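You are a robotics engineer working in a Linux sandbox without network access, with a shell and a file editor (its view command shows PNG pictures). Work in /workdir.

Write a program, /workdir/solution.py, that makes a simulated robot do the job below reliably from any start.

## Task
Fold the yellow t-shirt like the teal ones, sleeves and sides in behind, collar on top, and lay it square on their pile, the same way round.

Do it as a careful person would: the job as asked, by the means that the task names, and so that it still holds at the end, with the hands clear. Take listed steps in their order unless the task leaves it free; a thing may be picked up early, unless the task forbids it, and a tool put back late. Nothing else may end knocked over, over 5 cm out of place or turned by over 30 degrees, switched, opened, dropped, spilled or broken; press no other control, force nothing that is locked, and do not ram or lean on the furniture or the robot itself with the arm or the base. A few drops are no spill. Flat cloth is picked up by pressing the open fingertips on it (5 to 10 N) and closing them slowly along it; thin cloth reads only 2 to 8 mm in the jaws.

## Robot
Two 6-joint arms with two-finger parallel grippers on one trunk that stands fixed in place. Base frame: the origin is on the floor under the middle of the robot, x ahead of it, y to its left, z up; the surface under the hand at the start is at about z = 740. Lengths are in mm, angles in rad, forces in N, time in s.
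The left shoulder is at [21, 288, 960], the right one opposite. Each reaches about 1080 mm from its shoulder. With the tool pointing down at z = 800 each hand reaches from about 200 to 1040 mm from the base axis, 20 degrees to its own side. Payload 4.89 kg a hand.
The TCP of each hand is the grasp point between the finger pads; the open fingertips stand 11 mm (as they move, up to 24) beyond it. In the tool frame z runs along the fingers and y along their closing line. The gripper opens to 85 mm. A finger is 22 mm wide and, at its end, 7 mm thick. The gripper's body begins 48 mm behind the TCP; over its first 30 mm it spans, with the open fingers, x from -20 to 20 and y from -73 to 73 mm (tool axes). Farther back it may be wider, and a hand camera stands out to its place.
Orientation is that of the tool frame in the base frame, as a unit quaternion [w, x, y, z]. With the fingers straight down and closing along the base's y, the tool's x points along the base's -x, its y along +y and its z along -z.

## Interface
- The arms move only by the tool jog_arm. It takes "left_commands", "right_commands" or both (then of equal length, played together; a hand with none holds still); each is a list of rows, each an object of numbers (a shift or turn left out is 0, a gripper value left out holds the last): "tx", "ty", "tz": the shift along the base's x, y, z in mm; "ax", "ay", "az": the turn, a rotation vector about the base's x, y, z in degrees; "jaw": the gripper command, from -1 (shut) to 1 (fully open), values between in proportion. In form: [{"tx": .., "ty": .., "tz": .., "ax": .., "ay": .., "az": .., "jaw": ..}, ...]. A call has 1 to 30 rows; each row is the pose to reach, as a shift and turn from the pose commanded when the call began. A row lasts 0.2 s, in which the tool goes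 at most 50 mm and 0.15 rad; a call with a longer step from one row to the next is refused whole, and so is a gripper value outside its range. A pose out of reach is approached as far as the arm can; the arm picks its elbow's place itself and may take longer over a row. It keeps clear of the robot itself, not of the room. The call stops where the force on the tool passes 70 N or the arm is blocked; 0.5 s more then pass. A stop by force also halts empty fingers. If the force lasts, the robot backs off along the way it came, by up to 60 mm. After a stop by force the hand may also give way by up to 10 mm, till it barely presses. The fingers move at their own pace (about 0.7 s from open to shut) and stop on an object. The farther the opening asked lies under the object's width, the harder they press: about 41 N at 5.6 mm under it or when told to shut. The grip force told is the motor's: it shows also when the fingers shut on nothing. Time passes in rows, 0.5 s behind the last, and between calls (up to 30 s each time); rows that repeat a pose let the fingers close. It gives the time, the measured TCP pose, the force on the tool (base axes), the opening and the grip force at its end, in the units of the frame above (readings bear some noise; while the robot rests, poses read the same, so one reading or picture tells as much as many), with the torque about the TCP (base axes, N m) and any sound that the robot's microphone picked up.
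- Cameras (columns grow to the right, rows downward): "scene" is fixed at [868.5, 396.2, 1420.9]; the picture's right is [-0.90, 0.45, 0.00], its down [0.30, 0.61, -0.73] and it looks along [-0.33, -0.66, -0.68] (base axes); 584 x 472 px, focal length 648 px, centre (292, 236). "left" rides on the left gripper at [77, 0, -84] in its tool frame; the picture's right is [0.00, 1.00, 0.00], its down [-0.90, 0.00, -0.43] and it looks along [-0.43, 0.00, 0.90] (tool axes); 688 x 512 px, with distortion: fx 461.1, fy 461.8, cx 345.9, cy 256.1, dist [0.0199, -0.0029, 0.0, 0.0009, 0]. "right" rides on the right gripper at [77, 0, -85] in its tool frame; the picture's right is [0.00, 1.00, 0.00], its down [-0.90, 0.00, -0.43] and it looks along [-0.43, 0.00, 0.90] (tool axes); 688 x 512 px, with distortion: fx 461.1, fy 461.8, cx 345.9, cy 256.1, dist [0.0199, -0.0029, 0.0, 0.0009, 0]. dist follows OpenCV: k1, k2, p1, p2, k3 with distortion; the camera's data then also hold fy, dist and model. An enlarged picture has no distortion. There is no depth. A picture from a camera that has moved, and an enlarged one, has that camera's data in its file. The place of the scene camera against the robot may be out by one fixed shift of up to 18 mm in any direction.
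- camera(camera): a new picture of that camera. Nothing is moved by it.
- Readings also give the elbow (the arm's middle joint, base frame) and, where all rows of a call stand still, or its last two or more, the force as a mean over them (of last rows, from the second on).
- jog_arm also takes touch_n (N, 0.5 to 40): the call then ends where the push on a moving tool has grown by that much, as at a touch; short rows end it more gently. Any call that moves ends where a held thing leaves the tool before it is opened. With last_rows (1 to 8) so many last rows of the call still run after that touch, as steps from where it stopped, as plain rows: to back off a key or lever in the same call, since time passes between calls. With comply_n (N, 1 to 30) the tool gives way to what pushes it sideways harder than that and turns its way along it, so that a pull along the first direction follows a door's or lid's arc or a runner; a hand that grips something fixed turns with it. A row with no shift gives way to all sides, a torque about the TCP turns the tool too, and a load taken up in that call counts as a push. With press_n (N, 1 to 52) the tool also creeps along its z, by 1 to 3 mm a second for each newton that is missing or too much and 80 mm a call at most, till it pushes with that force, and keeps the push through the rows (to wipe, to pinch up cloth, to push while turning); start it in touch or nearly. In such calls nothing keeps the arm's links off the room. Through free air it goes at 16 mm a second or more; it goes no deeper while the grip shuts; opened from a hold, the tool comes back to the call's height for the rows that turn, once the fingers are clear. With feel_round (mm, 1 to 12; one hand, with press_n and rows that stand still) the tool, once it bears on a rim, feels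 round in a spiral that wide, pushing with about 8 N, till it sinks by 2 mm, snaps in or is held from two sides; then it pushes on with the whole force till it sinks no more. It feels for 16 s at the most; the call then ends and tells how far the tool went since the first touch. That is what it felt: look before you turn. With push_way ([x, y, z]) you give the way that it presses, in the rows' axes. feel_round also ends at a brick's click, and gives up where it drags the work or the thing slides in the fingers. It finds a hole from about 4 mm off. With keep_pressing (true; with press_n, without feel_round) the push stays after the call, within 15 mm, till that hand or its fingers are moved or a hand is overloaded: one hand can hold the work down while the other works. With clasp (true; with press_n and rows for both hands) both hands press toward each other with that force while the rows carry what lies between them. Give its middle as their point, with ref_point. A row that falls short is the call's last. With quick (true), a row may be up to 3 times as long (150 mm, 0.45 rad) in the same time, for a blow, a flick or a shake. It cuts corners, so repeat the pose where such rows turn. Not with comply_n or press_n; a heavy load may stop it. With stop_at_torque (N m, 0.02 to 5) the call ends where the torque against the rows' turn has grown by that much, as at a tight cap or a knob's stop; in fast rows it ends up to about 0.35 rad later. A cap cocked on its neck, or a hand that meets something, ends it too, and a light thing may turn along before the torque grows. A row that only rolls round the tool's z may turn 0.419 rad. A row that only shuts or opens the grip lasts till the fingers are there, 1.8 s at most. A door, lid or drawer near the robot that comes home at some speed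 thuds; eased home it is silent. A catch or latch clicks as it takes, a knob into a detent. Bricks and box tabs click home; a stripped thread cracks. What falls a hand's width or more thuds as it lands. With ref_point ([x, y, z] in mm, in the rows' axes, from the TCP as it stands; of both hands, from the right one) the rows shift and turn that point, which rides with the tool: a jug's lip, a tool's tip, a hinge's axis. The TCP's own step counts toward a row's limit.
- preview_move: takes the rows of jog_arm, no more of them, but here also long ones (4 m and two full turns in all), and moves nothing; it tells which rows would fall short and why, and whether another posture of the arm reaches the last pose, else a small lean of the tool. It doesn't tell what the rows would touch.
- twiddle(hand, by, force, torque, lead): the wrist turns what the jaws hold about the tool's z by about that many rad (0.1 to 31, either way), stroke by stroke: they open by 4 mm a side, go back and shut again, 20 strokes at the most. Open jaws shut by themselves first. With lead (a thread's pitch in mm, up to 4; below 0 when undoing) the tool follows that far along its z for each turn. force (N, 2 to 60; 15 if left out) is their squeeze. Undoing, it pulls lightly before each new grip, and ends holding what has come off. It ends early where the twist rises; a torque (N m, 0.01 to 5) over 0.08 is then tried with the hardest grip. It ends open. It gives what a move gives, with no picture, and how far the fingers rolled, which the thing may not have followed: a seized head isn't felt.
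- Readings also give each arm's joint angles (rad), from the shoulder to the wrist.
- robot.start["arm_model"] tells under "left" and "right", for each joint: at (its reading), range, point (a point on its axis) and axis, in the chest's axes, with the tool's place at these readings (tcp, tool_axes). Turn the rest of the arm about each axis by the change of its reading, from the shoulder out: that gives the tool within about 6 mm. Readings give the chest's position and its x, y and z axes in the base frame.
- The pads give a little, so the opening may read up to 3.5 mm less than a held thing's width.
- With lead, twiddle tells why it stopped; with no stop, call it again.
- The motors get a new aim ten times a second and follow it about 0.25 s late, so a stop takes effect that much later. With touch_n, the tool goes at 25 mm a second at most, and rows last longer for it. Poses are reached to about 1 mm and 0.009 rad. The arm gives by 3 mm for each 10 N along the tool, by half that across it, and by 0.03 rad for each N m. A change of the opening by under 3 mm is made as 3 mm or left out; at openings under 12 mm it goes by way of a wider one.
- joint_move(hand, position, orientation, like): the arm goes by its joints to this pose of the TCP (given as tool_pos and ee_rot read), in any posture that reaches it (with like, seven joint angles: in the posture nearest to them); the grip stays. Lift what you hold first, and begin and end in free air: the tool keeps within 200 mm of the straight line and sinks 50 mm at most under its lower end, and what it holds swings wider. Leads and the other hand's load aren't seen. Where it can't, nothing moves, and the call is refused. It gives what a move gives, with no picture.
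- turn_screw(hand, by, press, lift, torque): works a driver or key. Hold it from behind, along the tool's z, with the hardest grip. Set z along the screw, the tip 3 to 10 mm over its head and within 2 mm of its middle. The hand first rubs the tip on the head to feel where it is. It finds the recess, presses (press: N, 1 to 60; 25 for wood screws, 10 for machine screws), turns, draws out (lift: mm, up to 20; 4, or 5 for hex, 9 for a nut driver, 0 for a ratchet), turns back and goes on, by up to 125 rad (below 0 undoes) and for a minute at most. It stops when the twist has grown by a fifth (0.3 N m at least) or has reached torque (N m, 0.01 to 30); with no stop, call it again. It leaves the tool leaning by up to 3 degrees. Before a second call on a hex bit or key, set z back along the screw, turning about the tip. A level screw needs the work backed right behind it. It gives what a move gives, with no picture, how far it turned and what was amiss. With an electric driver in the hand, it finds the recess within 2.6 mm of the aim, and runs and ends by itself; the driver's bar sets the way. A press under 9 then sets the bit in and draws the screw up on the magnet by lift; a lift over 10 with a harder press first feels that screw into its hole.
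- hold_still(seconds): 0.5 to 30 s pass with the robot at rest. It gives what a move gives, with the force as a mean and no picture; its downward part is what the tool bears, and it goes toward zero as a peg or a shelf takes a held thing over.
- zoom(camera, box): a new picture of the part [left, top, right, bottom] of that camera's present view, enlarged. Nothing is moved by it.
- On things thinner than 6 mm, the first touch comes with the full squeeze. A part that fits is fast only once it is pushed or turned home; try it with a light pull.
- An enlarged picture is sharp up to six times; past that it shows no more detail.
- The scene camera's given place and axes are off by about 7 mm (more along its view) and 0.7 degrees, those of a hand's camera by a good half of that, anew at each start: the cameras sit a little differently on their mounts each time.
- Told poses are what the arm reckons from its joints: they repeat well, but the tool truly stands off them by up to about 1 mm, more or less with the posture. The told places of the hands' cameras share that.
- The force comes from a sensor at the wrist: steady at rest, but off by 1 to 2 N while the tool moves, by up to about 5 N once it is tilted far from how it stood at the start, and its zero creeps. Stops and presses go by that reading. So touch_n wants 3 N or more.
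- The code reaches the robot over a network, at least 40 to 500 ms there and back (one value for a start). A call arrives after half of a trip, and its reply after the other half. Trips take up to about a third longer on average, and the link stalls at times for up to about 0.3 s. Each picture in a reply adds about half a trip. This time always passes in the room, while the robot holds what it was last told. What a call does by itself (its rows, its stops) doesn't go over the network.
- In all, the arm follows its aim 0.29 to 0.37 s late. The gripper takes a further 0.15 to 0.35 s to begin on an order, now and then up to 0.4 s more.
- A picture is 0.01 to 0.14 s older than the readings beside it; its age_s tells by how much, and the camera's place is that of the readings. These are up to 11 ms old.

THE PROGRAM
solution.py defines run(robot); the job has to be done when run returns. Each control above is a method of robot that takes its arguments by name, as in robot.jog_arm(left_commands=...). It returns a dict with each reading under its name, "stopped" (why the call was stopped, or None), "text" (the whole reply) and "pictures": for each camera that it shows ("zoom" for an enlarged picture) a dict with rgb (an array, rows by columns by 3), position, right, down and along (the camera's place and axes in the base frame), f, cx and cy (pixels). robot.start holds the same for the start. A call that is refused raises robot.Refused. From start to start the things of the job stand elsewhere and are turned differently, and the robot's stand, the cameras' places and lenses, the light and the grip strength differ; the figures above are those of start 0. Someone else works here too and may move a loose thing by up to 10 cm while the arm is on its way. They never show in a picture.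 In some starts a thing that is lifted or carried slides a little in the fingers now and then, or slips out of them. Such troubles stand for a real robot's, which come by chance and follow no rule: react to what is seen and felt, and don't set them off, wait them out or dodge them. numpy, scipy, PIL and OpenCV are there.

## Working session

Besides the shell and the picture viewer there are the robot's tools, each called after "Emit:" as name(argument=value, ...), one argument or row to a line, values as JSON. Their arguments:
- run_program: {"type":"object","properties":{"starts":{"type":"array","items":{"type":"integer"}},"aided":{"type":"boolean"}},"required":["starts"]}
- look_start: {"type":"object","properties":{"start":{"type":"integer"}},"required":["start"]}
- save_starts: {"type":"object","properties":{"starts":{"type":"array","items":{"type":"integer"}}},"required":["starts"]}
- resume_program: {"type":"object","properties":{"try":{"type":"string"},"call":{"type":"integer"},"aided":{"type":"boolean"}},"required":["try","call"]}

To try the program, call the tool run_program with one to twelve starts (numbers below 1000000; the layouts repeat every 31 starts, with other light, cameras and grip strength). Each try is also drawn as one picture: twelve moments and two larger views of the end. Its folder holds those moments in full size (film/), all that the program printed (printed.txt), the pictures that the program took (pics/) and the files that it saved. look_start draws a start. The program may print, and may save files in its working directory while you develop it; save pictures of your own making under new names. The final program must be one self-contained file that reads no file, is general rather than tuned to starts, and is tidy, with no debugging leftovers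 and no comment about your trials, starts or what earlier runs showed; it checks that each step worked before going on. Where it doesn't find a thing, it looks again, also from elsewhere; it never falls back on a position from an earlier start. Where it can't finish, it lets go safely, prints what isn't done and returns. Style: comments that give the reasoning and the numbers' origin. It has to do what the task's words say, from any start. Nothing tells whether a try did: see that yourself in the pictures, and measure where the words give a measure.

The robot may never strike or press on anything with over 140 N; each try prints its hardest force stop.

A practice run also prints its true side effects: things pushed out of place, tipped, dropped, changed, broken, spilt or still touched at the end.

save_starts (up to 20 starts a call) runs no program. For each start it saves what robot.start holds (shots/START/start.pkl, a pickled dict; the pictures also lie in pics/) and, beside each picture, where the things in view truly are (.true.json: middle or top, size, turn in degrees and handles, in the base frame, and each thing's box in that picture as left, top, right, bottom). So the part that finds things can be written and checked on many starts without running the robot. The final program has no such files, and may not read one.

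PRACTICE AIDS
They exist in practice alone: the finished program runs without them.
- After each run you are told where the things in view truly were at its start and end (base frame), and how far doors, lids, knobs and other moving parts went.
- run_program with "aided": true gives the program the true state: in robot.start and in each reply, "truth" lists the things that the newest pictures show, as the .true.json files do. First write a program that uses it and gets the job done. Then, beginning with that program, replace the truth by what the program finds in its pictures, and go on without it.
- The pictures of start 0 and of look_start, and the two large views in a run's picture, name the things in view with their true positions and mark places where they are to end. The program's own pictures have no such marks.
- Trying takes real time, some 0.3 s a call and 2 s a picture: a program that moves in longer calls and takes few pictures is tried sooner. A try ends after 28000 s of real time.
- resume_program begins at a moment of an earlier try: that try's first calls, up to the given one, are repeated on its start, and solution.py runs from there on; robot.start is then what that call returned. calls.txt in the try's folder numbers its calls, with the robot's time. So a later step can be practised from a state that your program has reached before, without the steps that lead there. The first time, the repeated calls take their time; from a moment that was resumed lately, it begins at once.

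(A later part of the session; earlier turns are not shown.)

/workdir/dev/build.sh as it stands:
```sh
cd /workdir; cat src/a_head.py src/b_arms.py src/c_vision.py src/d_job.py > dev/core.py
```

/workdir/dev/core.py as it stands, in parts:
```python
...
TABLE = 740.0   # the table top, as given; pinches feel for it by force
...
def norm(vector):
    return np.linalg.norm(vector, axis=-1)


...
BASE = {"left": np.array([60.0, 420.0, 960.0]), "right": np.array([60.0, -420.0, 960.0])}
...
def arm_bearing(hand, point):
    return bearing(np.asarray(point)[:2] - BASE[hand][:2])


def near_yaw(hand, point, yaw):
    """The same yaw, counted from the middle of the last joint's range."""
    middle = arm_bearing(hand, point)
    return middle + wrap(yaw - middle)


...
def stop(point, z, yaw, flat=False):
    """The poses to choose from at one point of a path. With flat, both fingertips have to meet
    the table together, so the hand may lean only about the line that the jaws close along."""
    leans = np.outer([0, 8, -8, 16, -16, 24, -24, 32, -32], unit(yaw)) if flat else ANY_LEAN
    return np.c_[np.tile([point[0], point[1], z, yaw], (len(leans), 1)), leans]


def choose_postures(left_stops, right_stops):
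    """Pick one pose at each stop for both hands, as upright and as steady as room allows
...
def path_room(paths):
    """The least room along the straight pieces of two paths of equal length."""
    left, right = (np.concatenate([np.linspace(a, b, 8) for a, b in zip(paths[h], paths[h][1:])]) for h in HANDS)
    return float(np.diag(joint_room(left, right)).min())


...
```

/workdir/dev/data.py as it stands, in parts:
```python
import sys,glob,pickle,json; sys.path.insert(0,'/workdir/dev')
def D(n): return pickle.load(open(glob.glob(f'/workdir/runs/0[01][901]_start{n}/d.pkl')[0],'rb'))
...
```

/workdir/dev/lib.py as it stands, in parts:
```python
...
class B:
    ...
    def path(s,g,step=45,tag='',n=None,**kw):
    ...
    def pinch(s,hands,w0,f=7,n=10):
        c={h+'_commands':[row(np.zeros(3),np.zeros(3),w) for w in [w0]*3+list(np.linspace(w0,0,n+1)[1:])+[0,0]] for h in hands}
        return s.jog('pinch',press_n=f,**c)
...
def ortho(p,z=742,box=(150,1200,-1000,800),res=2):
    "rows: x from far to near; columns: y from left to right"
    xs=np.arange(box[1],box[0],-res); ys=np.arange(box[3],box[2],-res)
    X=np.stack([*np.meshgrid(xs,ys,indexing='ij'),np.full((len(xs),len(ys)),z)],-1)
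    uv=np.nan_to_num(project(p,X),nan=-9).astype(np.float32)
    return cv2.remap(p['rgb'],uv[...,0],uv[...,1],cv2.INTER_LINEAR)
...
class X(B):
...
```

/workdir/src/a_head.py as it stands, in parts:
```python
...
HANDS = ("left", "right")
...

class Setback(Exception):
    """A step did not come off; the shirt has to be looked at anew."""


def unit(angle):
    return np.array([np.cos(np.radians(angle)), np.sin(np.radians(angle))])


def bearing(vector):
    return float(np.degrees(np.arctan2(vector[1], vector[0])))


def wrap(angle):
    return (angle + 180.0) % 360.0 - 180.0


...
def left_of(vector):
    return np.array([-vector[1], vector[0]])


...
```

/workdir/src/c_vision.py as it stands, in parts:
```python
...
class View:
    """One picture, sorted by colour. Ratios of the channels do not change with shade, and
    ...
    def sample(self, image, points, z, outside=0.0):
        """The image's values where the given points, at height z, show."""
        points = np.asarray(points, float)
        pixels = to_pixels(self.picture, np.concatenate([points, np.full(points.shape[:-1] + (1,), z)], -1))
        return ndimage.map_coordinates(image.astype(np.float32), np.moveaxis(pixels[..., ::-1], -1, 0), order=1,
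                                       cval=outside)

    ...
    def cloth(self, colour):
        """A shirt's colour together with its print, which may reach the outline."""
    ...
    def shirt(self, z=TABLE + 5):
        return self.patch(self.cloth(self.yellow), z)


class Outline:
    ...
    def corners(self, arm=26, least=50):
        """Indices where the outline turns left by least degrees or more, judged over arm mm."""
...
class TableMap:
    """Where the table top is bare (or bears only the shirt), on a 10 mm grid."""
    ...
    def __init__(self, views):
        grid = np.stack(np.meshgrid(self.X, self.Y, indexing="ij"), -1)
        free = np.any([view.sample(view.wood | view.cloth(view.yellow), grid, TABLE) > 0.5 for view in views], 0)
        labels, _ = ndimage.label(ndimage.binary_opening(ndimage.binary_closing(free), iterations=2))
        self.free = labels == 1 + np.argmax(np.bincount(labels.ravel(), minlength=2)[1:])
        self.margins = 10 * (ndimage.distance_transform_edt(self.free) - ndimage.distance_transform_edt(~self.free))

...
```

View /tmp/a.png

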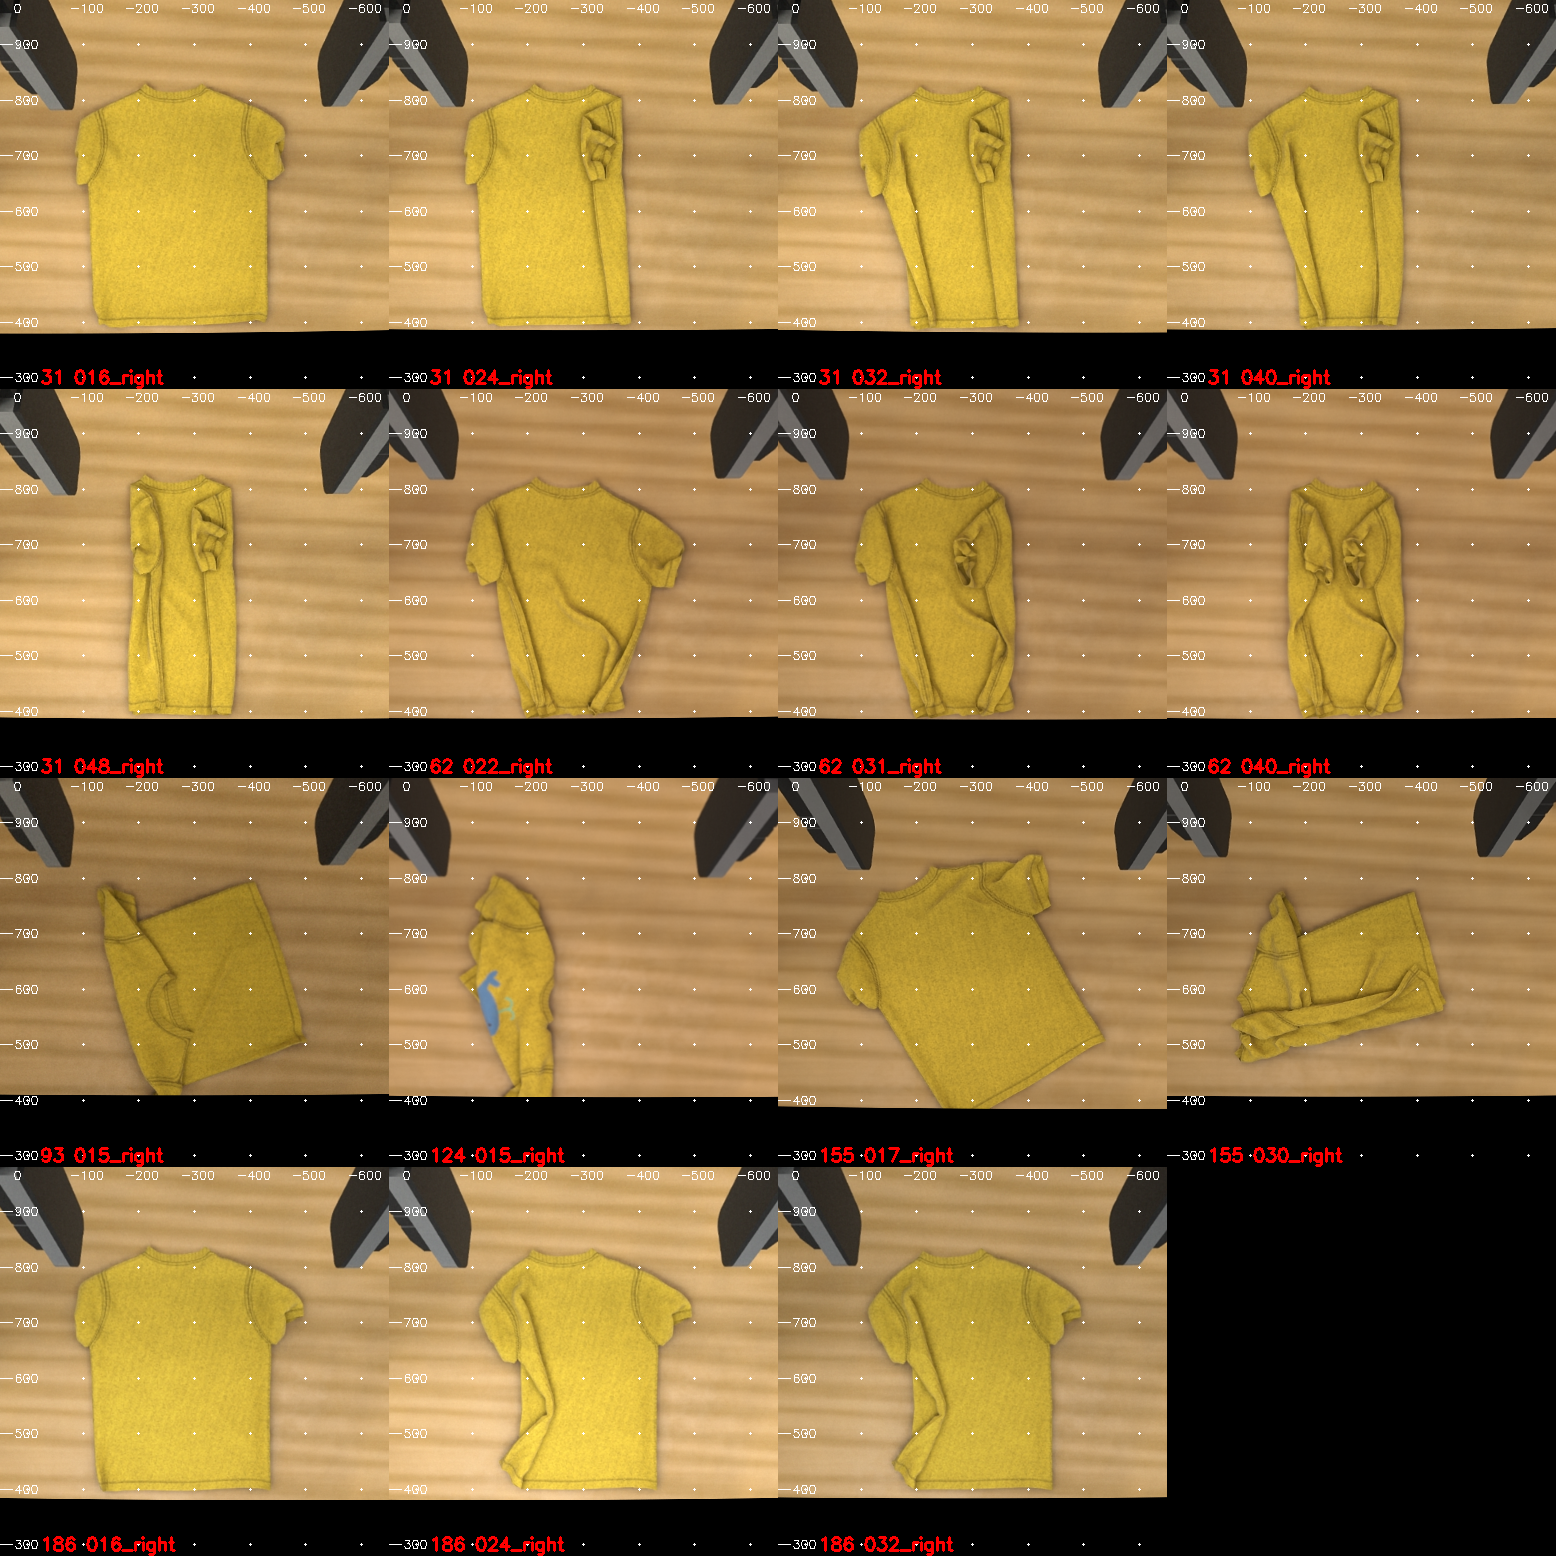

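```bash
cd /workdir; python - <<'E'
import re
s=open('src/c_vision.py').read()
old=s[s.index("        free = np.any([view.sample(view.wood"):s.index("        labels, _ = ndimage.label(ndimage.binary_opening")]
new='''        # Seen from beside the table, its legs pass for top as well; so the views vote.
        seen = [view.sample(~ndimage.binary_dilation(view.hidden, iterations=8), grid, TABLE) > 0.5 for view in views]
        bare = [view.sample(view.wood | view.cloth(view.yellow), grid, TABLE) > 0.5 for view in views]
        free = np.sum(np.logical_and(seen, bare), 0) > 0.7 * np.sum(seen, 0)
'''
s=s.replace(old,new)
open('src/c_vision.py','w').write(s)
E
sh dev/build.sh
cat > /tmp/t.py <<'E'
import sys; sys.path.insert(0,'/workdir/dev')
from core import *; from data import *; import time
ims=[]; maps={}
for n in range(31):
    d=D(n); t=time.time(); V=[View(p) for p in d['survey']]; T=TableMap(V); maps[n]=T.__dict__
    im=np.zeros(T.free.shape+(3,),np.uint8); im[T.free]=(150,150,150)
    o=View(d['heap']).shirt(); 
    P=lambda q:np.round(np.c_[(q[:,1]-T.Y[0])/10,(q[:,0]-T.X[0])/10]).astype(np.int32)
    cv2.polylines(im,[P(o.points)],True,(0,220,255))
    im=cv2.resize(im[::-1,::-1],None,fx=1.2,fy=1.2,interpolation=0).copy(); cv2.putText(im,str(n),(3,14),0,0.5,(255,255,255)); ims.append(im)
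pickle.dump(maps,open('/workdir/dev/maps.pkl','wb'))
ims+= [0*ims[0]]*5
cv2.imwrite('/tmp/a.png',np.vstack([np.hstack(ims[i:i+6]) for i in range(0,36,6)]))
from lib import ortho
ims=[]
for n in range(0,31,3):
    d=D(n); o=View(d['heap']).shirt(); x,y=o.centre
    box=(x-170,x+170,y-170,y+170); im=ortho(d['heap'],745,box,1)[:340,:340,::-1].copy()
    P=lambda q:np.round(np.c_[box[3]-q[:,1],box[1]-q[:,0]]).astype(np.int32)
    cv2.polylines(im,[P(o.points)],True,(0,0,255))
    i,j=np.unravel_index(norm(o.points[:,None]-o.points).argmax(),(len(o.points),)*2)
    cv2.polylines(im,[P(o.points[[i,j]])],False,(255,0,0))
    for c in P(o.points[o.corners()]): cv2.circle(im,tuple(map(int,c)),3,(255,255,255))
    ims.append(im)
ims.append(0*ims[0])
cv2.imwrite('/tmp/b.png',np.vstack([np.hstack(ims[i:i+4]) for i in range(0,12,4)]))
E
python /tmp/t.py
```

```text
(no output)
```

View /tmp/a.png

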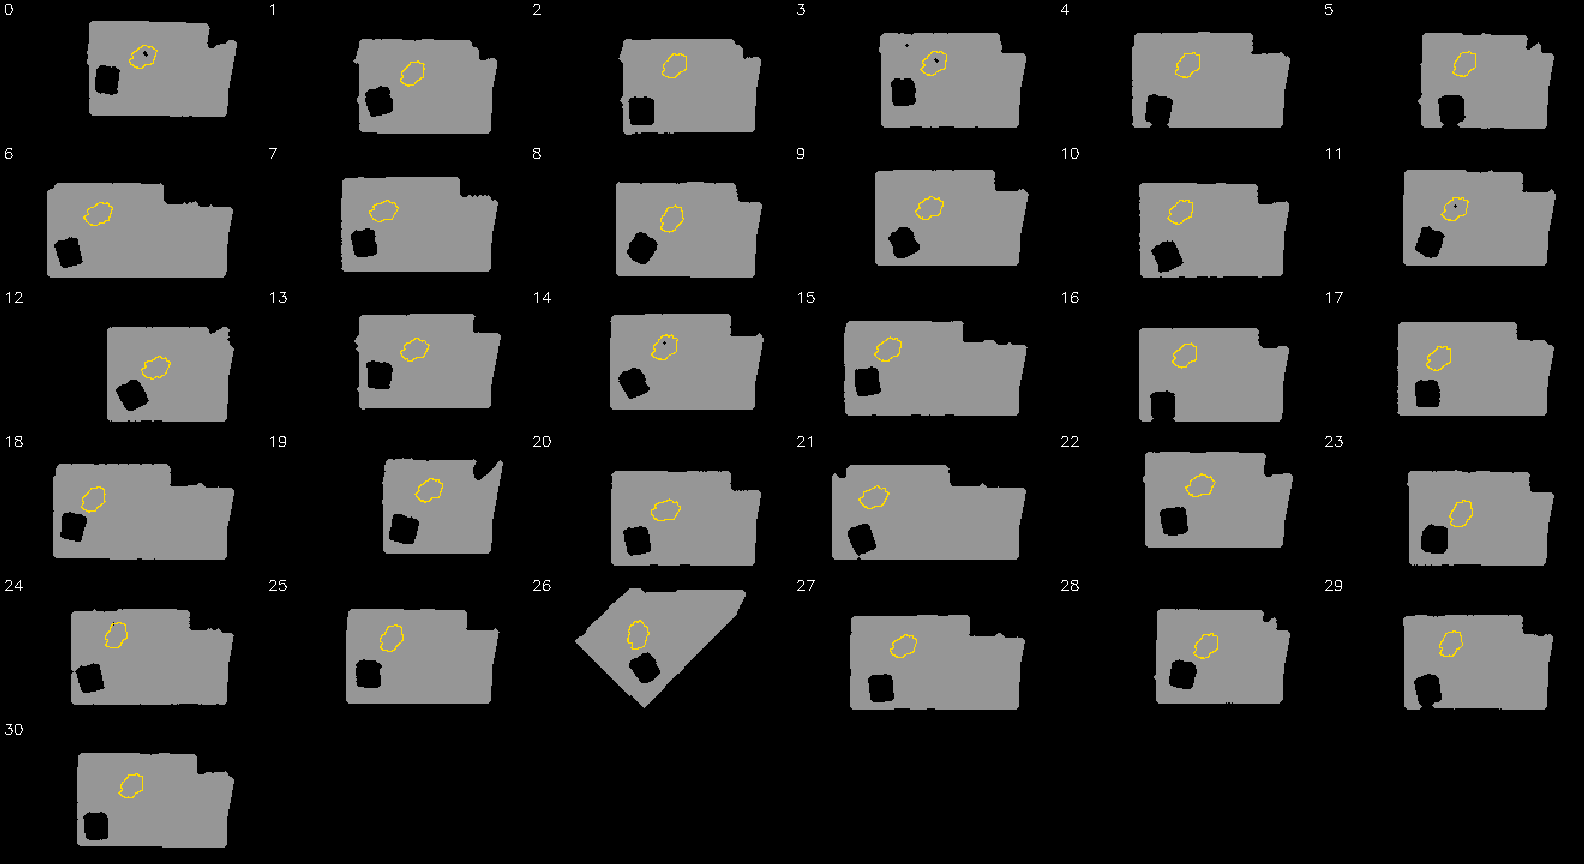

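View /tmp/b.png

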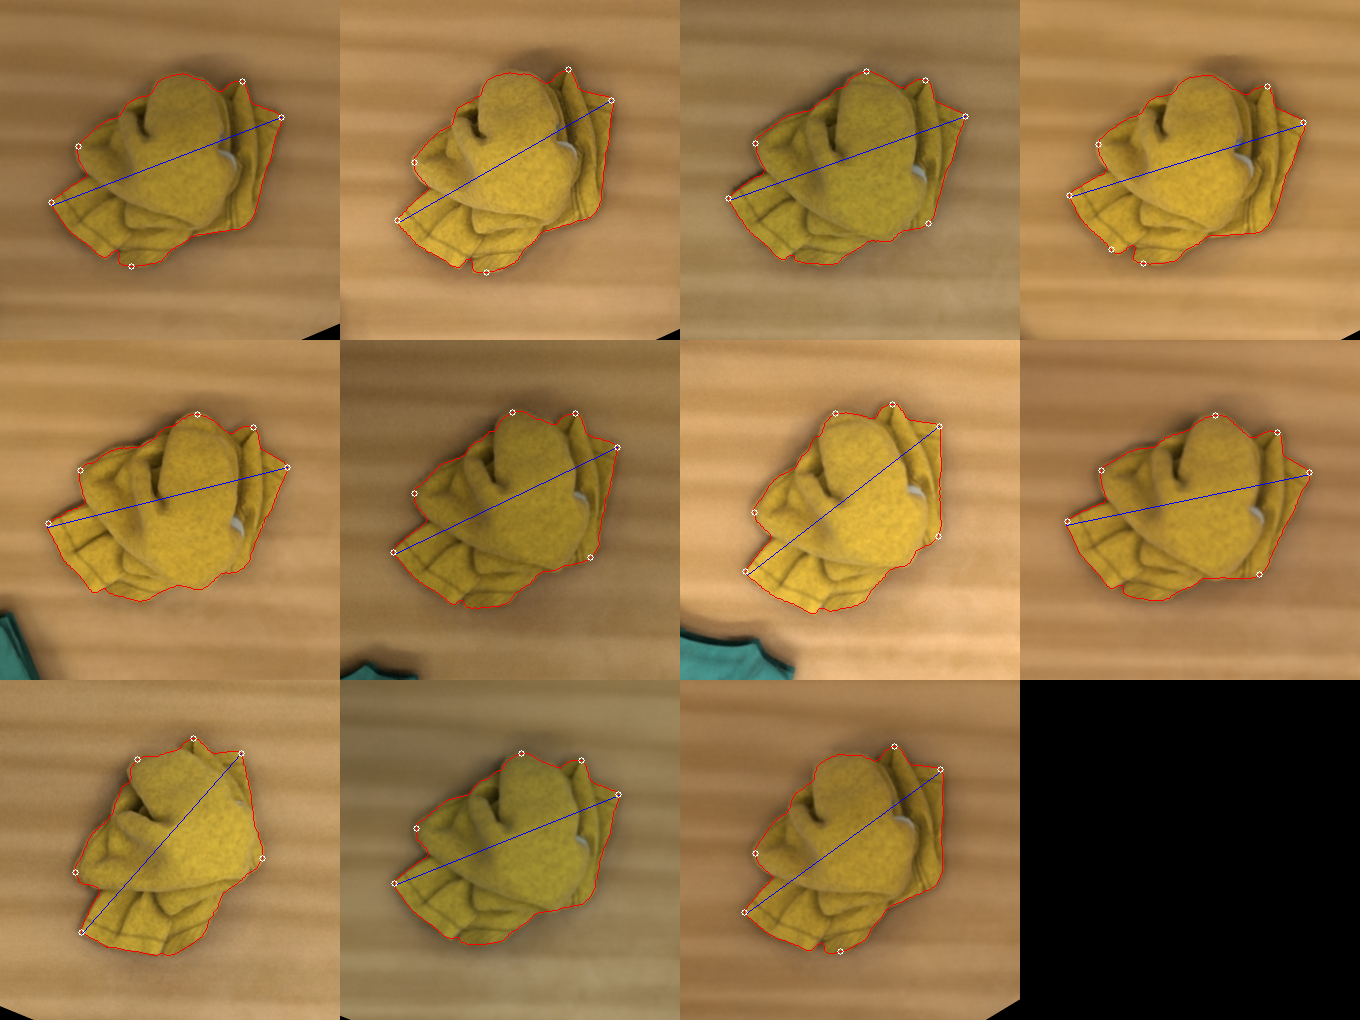

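```bash
cd /workdir; python - <<'E'
s=open('src/c_vision.py').read()
s=s.replace('''        labels, _ = ndimage.label(ndimage.binary_opening(ndimage.binary_closing(free), iterations=2))
''','''        free = ndimage.binary_closing(free, np.ones((3, 3)), iterations=2)
        labels, _ = ndimage.label(ndimage.binary_opening(free, iterations=2))
''')
open('src/c_vision.py','w').write(s)
E
cat > src/d_plan.py <<'E'
# ---------------------------------------------------------------- where to work
# A two-handed carry is a list of stations [x, y, z, line, span]: the middle between the
# fingertips, the bearing from the right hand to the left (90 is side by side) and their distance.

SIDE = {"left": 1.0, "right": -1.0}


def hand_point(station, hand):
    return station[:2] + SIDE[hand] * station[4] / 2 * unit(station[3])


def uncrossed(line):
    return 90.0 + wrap(line - 90.0)


def station_of(left, right, z):
    return np.r_[(left[:2] + right[:2]) / 2, z, uncrossed(bearing(left[:2] - right[:2])), norm(left[:2] - right[:2])]


def plan_carry(stations, yaws, pinching=True):
    """Postures for a carry. The hands turn with their line, so that the cloth is not wrung.
    yaws gives each hand's choices at the first station. Gives the cost, the room and the paths."""
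    stations, options = np.array(stations), []
    turned = stations[:, 3] - stations[0, 3]
    for hand in HANDS:
        points = [hand_point(station, hand) for station in stations]
        outward = np.array([arm_bearing(hand, point) for point in points])
        choices = [near_yaw(hand, points[0], yaw) for yaw in yaws[hand]]
        choices.sort(key=lambda yaw: np.abs(yaw + turned - outward).max())
        options.append([[stop(point, station[2], yaw + turn, flat=pinching and k == 0)
                         for k, (point, station, turn) in enumerate(zip(points, stations, turned))]
                        for n, yaw in enumerate(choices) if n == 0 or np.abs(yaw + turned - outward).max() < 150])
    return min((choose_postures(left, right) for left, right in itertools.product(*options)), key=lambda plan: plan[0])


def hang_and_lay(pinch, span, drop, end, way):
    """Stations that lift cloth till it hangs drop mm long, and lay it down along the bearing way,
    at 45 degrees, to end at the station end. Gives those up to the hang, and those of the lay."""
    travel = unit(way)
    hang = np.r_[end[:2] - (drop + 50) * travel, TABLE + drop + 25, end[3], span]
    steps = int(max(2, np.ceil(abs(hang[3] - pinch[3]) / 35)))
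    rise = [pinch, np.r_[pinch[:2], TABLE + 0.45 * drop, pinch[3:]]]
    for share in np.arange(1, steps + 1) / steps:
        rise.append(pinch + share * (hang - pinch))
        rise[-1][2] = hang[2] + 25 * (share < 1)
    lay = [np.r_[end[:2] - back * travel, TABLE + height, end[3], span]
           for back, height in ((drop, drop - 35), (drop / 2, drop / 2 - 10), (25, 22), (0, 8))]
    return rise, lay


def strain(hand, points):
    """A quick guess at how awkward points on the table are: a hand stands upright from
    380 to 880 mm from its arm's base."""
    distance = norm(points - BASE[hand][:2])
    return np.maximum(distance - 860, 0) ** 2 / 200 + np.maximum(400 - distance, 0) ** 2 / 200


class Site:
    """Candidate places for the shirt on the table: the middle of its hem and the bearing of its collar."""

    def __init__(self, table, headings):
        x, y, heading = np.meshgrid(np.arange(300, 1001, 20), np.arange(-700, 601, 20), headings)
        self.table, self.hem, self.heading = table, np.c_[x.ravel(), y.ravel()].astype(float), heading.ravel()

    def point(self, along, across):
        up = unit(self.heading)
        return self.hem + (along * up + across * left_of(up)).T

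    def crowding(self, outline, wanted):
        """Cost of an outline (one half of it, as along and across) coming nearer than wanted to anything."""
        rim = np.concatenate([np.linspace(a, b, 4) for a, b in zip(outline, outline[1:])])
        margin = np.min([self.table.margin(self.point(s, sign * v)) for s, v in rim for sign in (1, -1)], 0)
        return np.maximum(wanted - margin, 0) ** 2 / 30

    def best(self, cost, count):
        """The cheapest places that differ from each other."""
        picks = []
        for k in np.argsort(cost)[:3000]:
            if all(norm(self.hem[k] - self.hem[j]) + 3 * abs(self.heading[k] - self.heading[j]) > 55 for j in picks):
                picks.append(k)
                if len(picks) == count:
                    break
        return [(cost[k], self.hem[k], float(self.heading[k])) for k in picks]


def across_hem(line):
    """Yaws at which the jaws close at right angles to the line between the hands."""
    return {hand: (line, line + 180) for hand in HANDS}


def choose_bench(table):
    """Where to lay the shirt for folding: collar toward the robot, so that the hands that lift its
    shoulders hold it with its front to the robot, as the pile wants it."""
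    site = Site(table, np.arange(130, 231, 10))
    cost = site.crowding([(0, 0), (0, 160), (250, 165), (270, 225), (370, 240), (LENGTH + 15, 90), (LENGTH + 15, 0)], 50)
    for hand in HANDS:
        cost += strain(hand, site.point(INSET, -SIDE[hand] * HEM_SPAN / 2))
        cost += strain(hand, site.point(LENGTH - 30, -SIDE[hand] * 75))
        for along, across in ((320, 215), (320, 0), (INSET, 60)):
            cost += np.min([strain(h, site.point(along, SIDE[hand] * across)) for h in HANDS], 0)
    rated = []
    for guess, hem, heading in site.best(cost + 0.1 * np.abs(site.heading - 180), 10):
        end = np.r_[hem + INSET * unit(heading), TABLE, heading - 90, HEM_SPAN]
        rise, lay = hang_and_lay(end, HEM_SPAN, HEM_DROP, end, heading + 180)
        shoulders = np.r_[hem + (LENGTH - 30) * unit(heading), TABLE, heading - 90, 150]
        yaws = {hand: [heading - 180] for hand in HANDS}
        guess += plan_carry(rise[-1:] + lay[1::2], yaws, pinching=False)[0]
        rated.append((guess + plan_carry([shoulders], across_hem(shoulders[3]))[0], hem, heading))
    return min(rated, key=lambda entry: entry[0])


def swap_sites(table, length, wing):
    """Places where the hem points at the robot, so that either hand can take either corner.
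    The cloth reaches length mm from the hem, and wing mm to each side at its far end."""
    site = Site(table, np.r_[np.arange(-140, -39, 10), np.arange(40, 141, 10)])
    cost = site.crowding([(-15, 0), (-15, 160), (150, 160)], 45)
    cost += site.crowding([(150, 160), (length - 70, 165), (length, wing), (length, 0)], 15)
    corners = [site.point(INSET, across) for across in (HEM_SPAN / 2, -HEM_SPAN / 2)]
    cost += np.sum([strain(hand, corner) for hand in HANDS for corner in corners], 0)
    bisector = np.mean([np.degrees(np.arctan2(*(site.hem - BASE[hand][:2]).T[::-1])) for hand in HANDS], 0)
    return site, cost + (np.abs(wrap(site.heading - bisector)) - 90) ** 2 / 20


def hem_grips(hem, heading):
    """The two ways to hold a hem, as stations."""
    return [np.r_[hem + INSET * unit(heading), TABLE, uncrossed(heading + turn), HEM_SPAN] for turn in (90, -90)]


def swap_cost(hem, heading):
    return sum(plan_carry([grip], across_hem(grip[3]))[0] for grip in hem_grips(hem, heading))


def plan_opening(table, pinch, yaws):
    """Hang the shirt by its cuffs and lay it so that its hem comes to lie at a swap site."""
    site, cost = swap_sites(table, CUFF_DROP + 30, CUFF_SPAN / 2)
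    ranked = []
    for turn in (90, -90):
        line = uncrossed(site.heading + turn)
        extra = np.maximum(np.abs(line - 90) - 110, 0) * 20 + np.abs(line - pinch[3]) * 0.05
        for hand in HANDS:
            across = SIDE[hand] * np.sign(turn) * CUFF_SPAN / 2
            extra += 0.3 * (strain(hand, site.point(CUFF_DROP + 10, across)) + strain(hand, site.point(-40, across)))
        ranked += [(guess + swap_cost(hem, heading), hem, heading, turn) for guess, hem, heading in site.best(cost + extra, 12)]
    plans = []
    for guess, hem, heading, turn in sorted(ranked, key=lambda entry: entry[0])[:5]:
        end = np.r_[hem + (CUFF_DROP + 10) * unit(heading), TABLE, uncrossed(heading + turn), CUFF_SPAN]
        rise, lay = hang_and_lay(pinch, CUFF_SPAN, CUFF_DROP, end, heading)
        effort, room, paths = plan_carry(rise + lay, yaws)
        plans.append((guess + 0.3 * effort, room, rise, lay, paths, hem, heading))
    return min(plans, key=lambda plan: plan[0])


E
python - <<'E'
s=open('/workdir/src/a_head.py').read()
s=s.replace('''

class Setback''','''
# The shirt, measured lying flat.
LENGTH, WIDTH = 425.0, 312.0
INSET = 18.0                          # a pinch this far in from an edge has cloth under both fingers
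HEM_SPAN, HEM_DROP = WIDTH - 2 * INSET, LENGTH - INSET   # between hem pinches, and hanging below them
CUFF_SPAN, CUFF_DROP = 445.0, 295.0   # the same for pinches at the cuffs


class Setback''')
open('/workdir/src/a_head.py','w').write(s)
E
mv src/d_job.py src/e_job.py; echo 'cd /workdir; cat src/[a-z]_*.py > dev/core.py' > dev/build.sh; sh dev/build.sh
cat > dev/plantest.py <<'E'
import sys; sys.path.insert(0,'/workdir/dev')
from core import *; from data import *; import time
ims=[]
for n in eval(sys.argv[1]):
    d=D(n); V=[View(p) for p in d['survey']]; T=TableMap(V)
    o=View(d['heap']).shirt(); i,j=np.unravel_index(norm(o.points[:,None]-o.points).argmax(),(len(o.points),)*2)
    a,b=sorted(o.points[[i,j]],key=lambda p:-p[1]); e=(a-b)/norm(a-b); a,b=a-18*e,b+18*e
    t=time.time(); c,hem,hd=choose_bench(T); t1=time.time()-t
    pin=station_of(a,b,TABLE)
    P=plan_opening(T,pin,across_hem(pin[3])); t2=time.time()-t-t1
    sw=[plan_carry([g],across_hem(g[3])) for g in hem_grips(*P[5:7])]
    print(n,'bench',round(c),hem,hd,'| open',round(P[0]),'room',round(P[1]),round(path_room(P[4])),P[5],P[6],'line',P[3][0][3],'swap',[(round(s[0]),round(s[1])) for s in sw],'t',round(t1,1),round(t2,1),flush=True)
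    im=np.zeros(T.free.shape+(3,),np.uint8); im[T.free]=(150,150,150); im=cv2.resize(im,None,fx=2,fy=2,interpolation=0)
    Q=lambda q:np.round(np.c_[(q[:,1]-T.Y[0])/5,(q[:,0]-T.X[0])/5]).astype(np.int32)
    cv2.polylines(im,[Q(o.points)],True,(0,220,255))
    def dr(hem,hd,pts,col):
        pts=pts+[(s,-v) for s,v in pts[::-1]]; u=unit(hd); cv2.polylines(im,[Q(np.array([hem+s*u+v*left_of(u) for s,v in pts]))],True,col)
    dr(hem,hd,[(0,156),(250,156),(270,220),(350,240),(425,55)],(0,120,0))
    dr(P[5],P[6],[(0,156),(250,156),(310,235)],(0,0,255))
    im=im[::-1,::-1][10:,40:-20].copy(); cv2.putText(im,str(n),(3,14),0,0.5,(255,255,255)); ims.append(im)
while len(ims)%4: ims.append(0*ims[0])
cv2.imwrite('/tmp/a.png',np.vstack([np.hstack(ims[i:i+4]) for i in range(0,len(ims),4)]))
E
python dev/plantest.py "[0,1,3,5,6,8,12,13,16,19,21,22,23,26,28,30]"
```

```text
0 bench 4 [ 820. -160.] 180.0 | open 21 room 4 4 [560. -80.] -90.0 line 180.0 swap [(0, 45), (0, 45)] t 1.5 2.5
1 bench 5 [ 820. -200.] 190.0 | open 14 room 17 17 [ 540. -140.] -100.0 line 170.0 swap [(0, 45), (0, 45)] t 1.0 1.5
3 bench 4 [ 820. -160.] 190.0 | open 15 room 11 9 [480.   0.] -90.0 line 180.0 swap [(0, 45), (0, 45)] t 1.6 1.4
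5 bench 25 [ 840. -220.] 210.0 | open 32 room 18 18 [ 520. -180.] -100.0 line 170.0 swap [(0, 44), (0, 45)] t 1.0 1.5
6 bench 3 [800. 100.] 180.0 | open 30 room 17 17 [ 540. -140.] -100.0 line 170.0 swap [(0, 45), (0, 45)] t 1.1 1.7
8 bench 5 [ 820. -200.] 190.0 | open 14 room 17 17 [ 540. -140.] -100.0 line 170.0 swap [(0, 45), (0, 45)] t 1.2 1.8
12 bench 23 [ 820. -220.] 210.0 | open 40 room 9 9 [ 520. -180.] -90.0 line 180.0 swap [(0, 45), (0, 39)] t 0.9 1.5
13 bench 5 [ 820. -200.] 190.0 | open 17 room 26 9 [540. -80.] -90.0 line 180.0 swap [(0, 45), (0, 45)] t 0.9 1.6
16 bench 4 [ 840. -140.] 180.0 | open 15 room 17 17 [ 540. -140.] -100.0 line 170.0 swap [(0, 45), (0, 45)] t 1.0 1.4
19 bench 44 [ 780. -340.] 200.0 | open 83 room 17 17 [ 480. -260.] 80.0 line 170.0 swap [(0, 43), (0, 33)] t 1.1 1.2
21 bench 3 [820.  80.] 180.0 | open 343 room -42 -42 [540.   0.] -90.0 line 180.0 swap [(0, 45), (0, 45)] t 1.2 1.6
22 bench 5 [ 840. -180.] 200.0 | open 25 room 12 12 [580. -80.] -90.0 line 180.0 swap [(0, 45), (0, 45)] t 1.0 1.6
23 bench 5 [ 820. -200.] 190.0 | open 14 room 17 17 [ 540. -140.] -100.0 line 170.0 swap [(0, 45), (0, 45)] t 1.0 1.5
26 bench 42 [720. -60.] 130.0 | open 361 room -38 -38 [460. 220.] -50.0 line 40.0 swap [(0, 45), (0, 35)] t 0.9 2.4
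28 bench 5 [ 800. -240.] 200.0 | open 14 room 17 17 [ 540. -140.] -100.0 line 170.0 swap [(0, 45), (0, 45)] t 1.1 1.5
30 bench 3 [ 820. -140.] 180.0 | open 14 room 11 9 [480.   0.] -90.0 line 180.0 swap [(0, 45), (0, 45)] t 1.2 1.4
```

View /tmp/a.png

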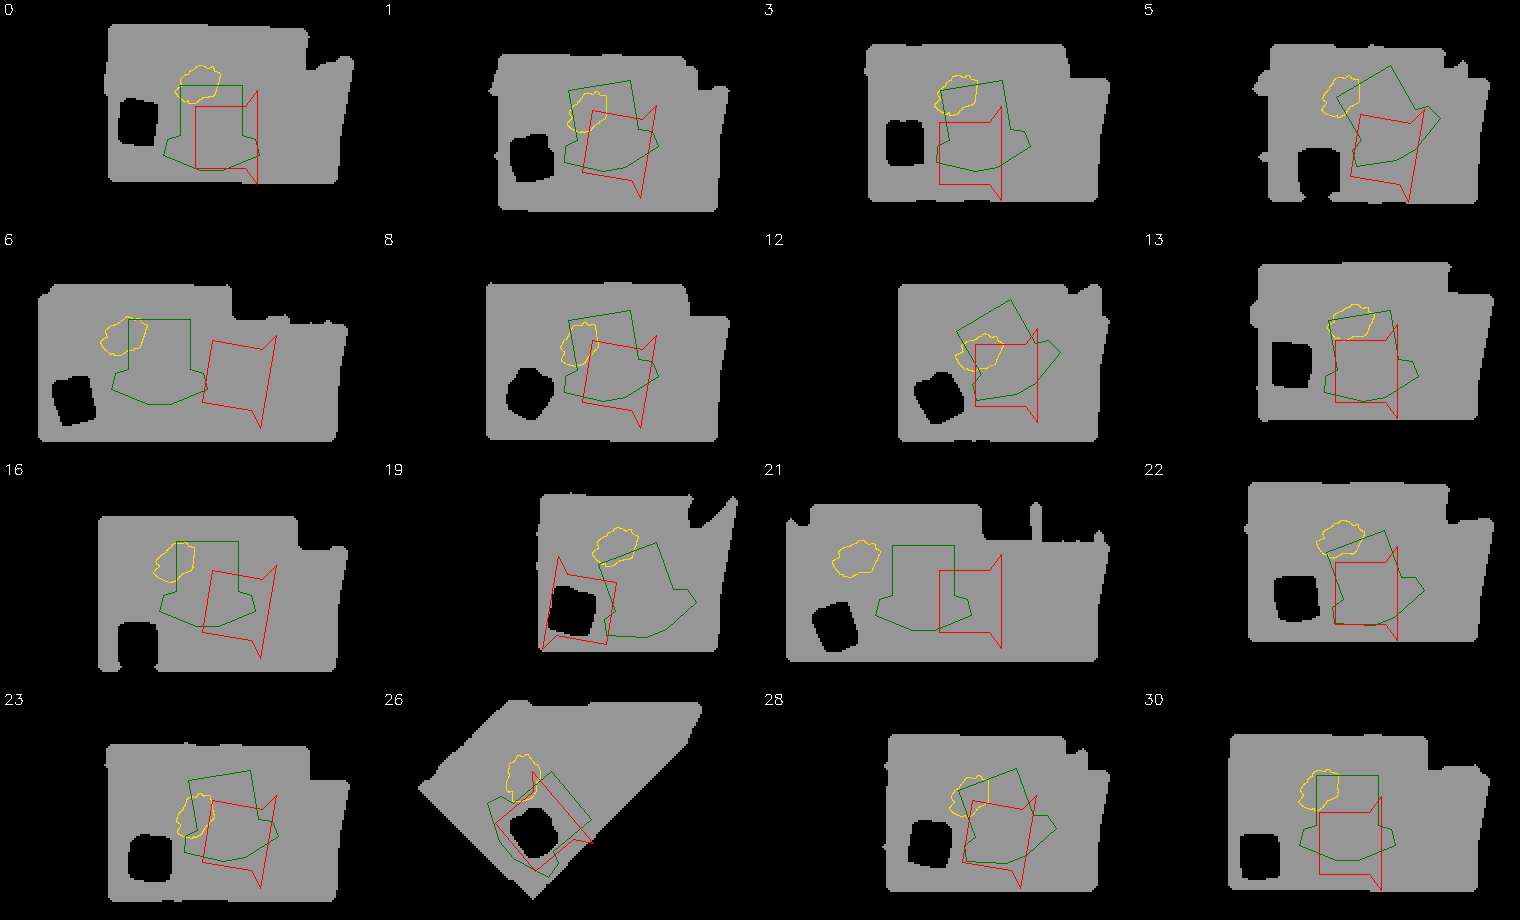

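```bash
cd /workdir; python - <<'E'
s=open('src/d_plan.py').read()
s=s.replace("for s, v in rim for sign in (1, -1)], 0)","for s, v in rim for sign in (1, 0, -1)], 0)")
open('src/d_plan.py','w').write(s)
E
sh dev/build.sh; python dev/plantest.py "[19,26,15,18,24,14,9,2]"
```

```text
19 bench 44 [ 780. -340.] 200.0 | open 109 room 12 12 [ 520. -240.] -90.0 line 180.0 swap [(1, 14), (0, 36)] t 0.9 1.5
26 bench 214 [860.  60.] 150.0 | open 491 room -38 -38 [ 640. -200.] 50.0 line 140.0 swap [(0, 45), (24, 4)] t 1.1 3.3
15 bench 3 [800.   0.] 180.0 | open 433 room -59 -59 [560.   0.] -90.0 line 180.0 swap [(0, 45), (0, 45)] t 0.9 1.6
18 bench 3 [ 800. -100.] 180.0 | open 563 room -81 -81 [580. -40.] -90.0 line 180.0 swap [(0, 45), (0, 45)] t 0.9 1.6
24 bench 3 [ 820. -140.] 180.0 | open 111 room -9 -9 [580. -20.] -90.0 line 180.0 swap [(0, 45), (0, 45)] t 1.3 1.4
14 bench 4 [ 820. -140.] 190.0 | open 18 room 7 7 [520. -60.] -90.0 line 180.0 swap [(0, 45), (0, 45)] t 0.9 1.2
9 bench 5 [ 820. -200.] 190.0 | open 16 room 18 18 [ 580. -100.] -100.0 line 170.0 swap [(0, 45), (0, 45)] t 1.0 1.4
2 bench 4 [ 820. -180.] 190.0 | open 15 room 18 18 [ 560. -120.] -100.0 line 170.0 swap [(0, 45), (0, 45)] t 0.8 1.4
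```

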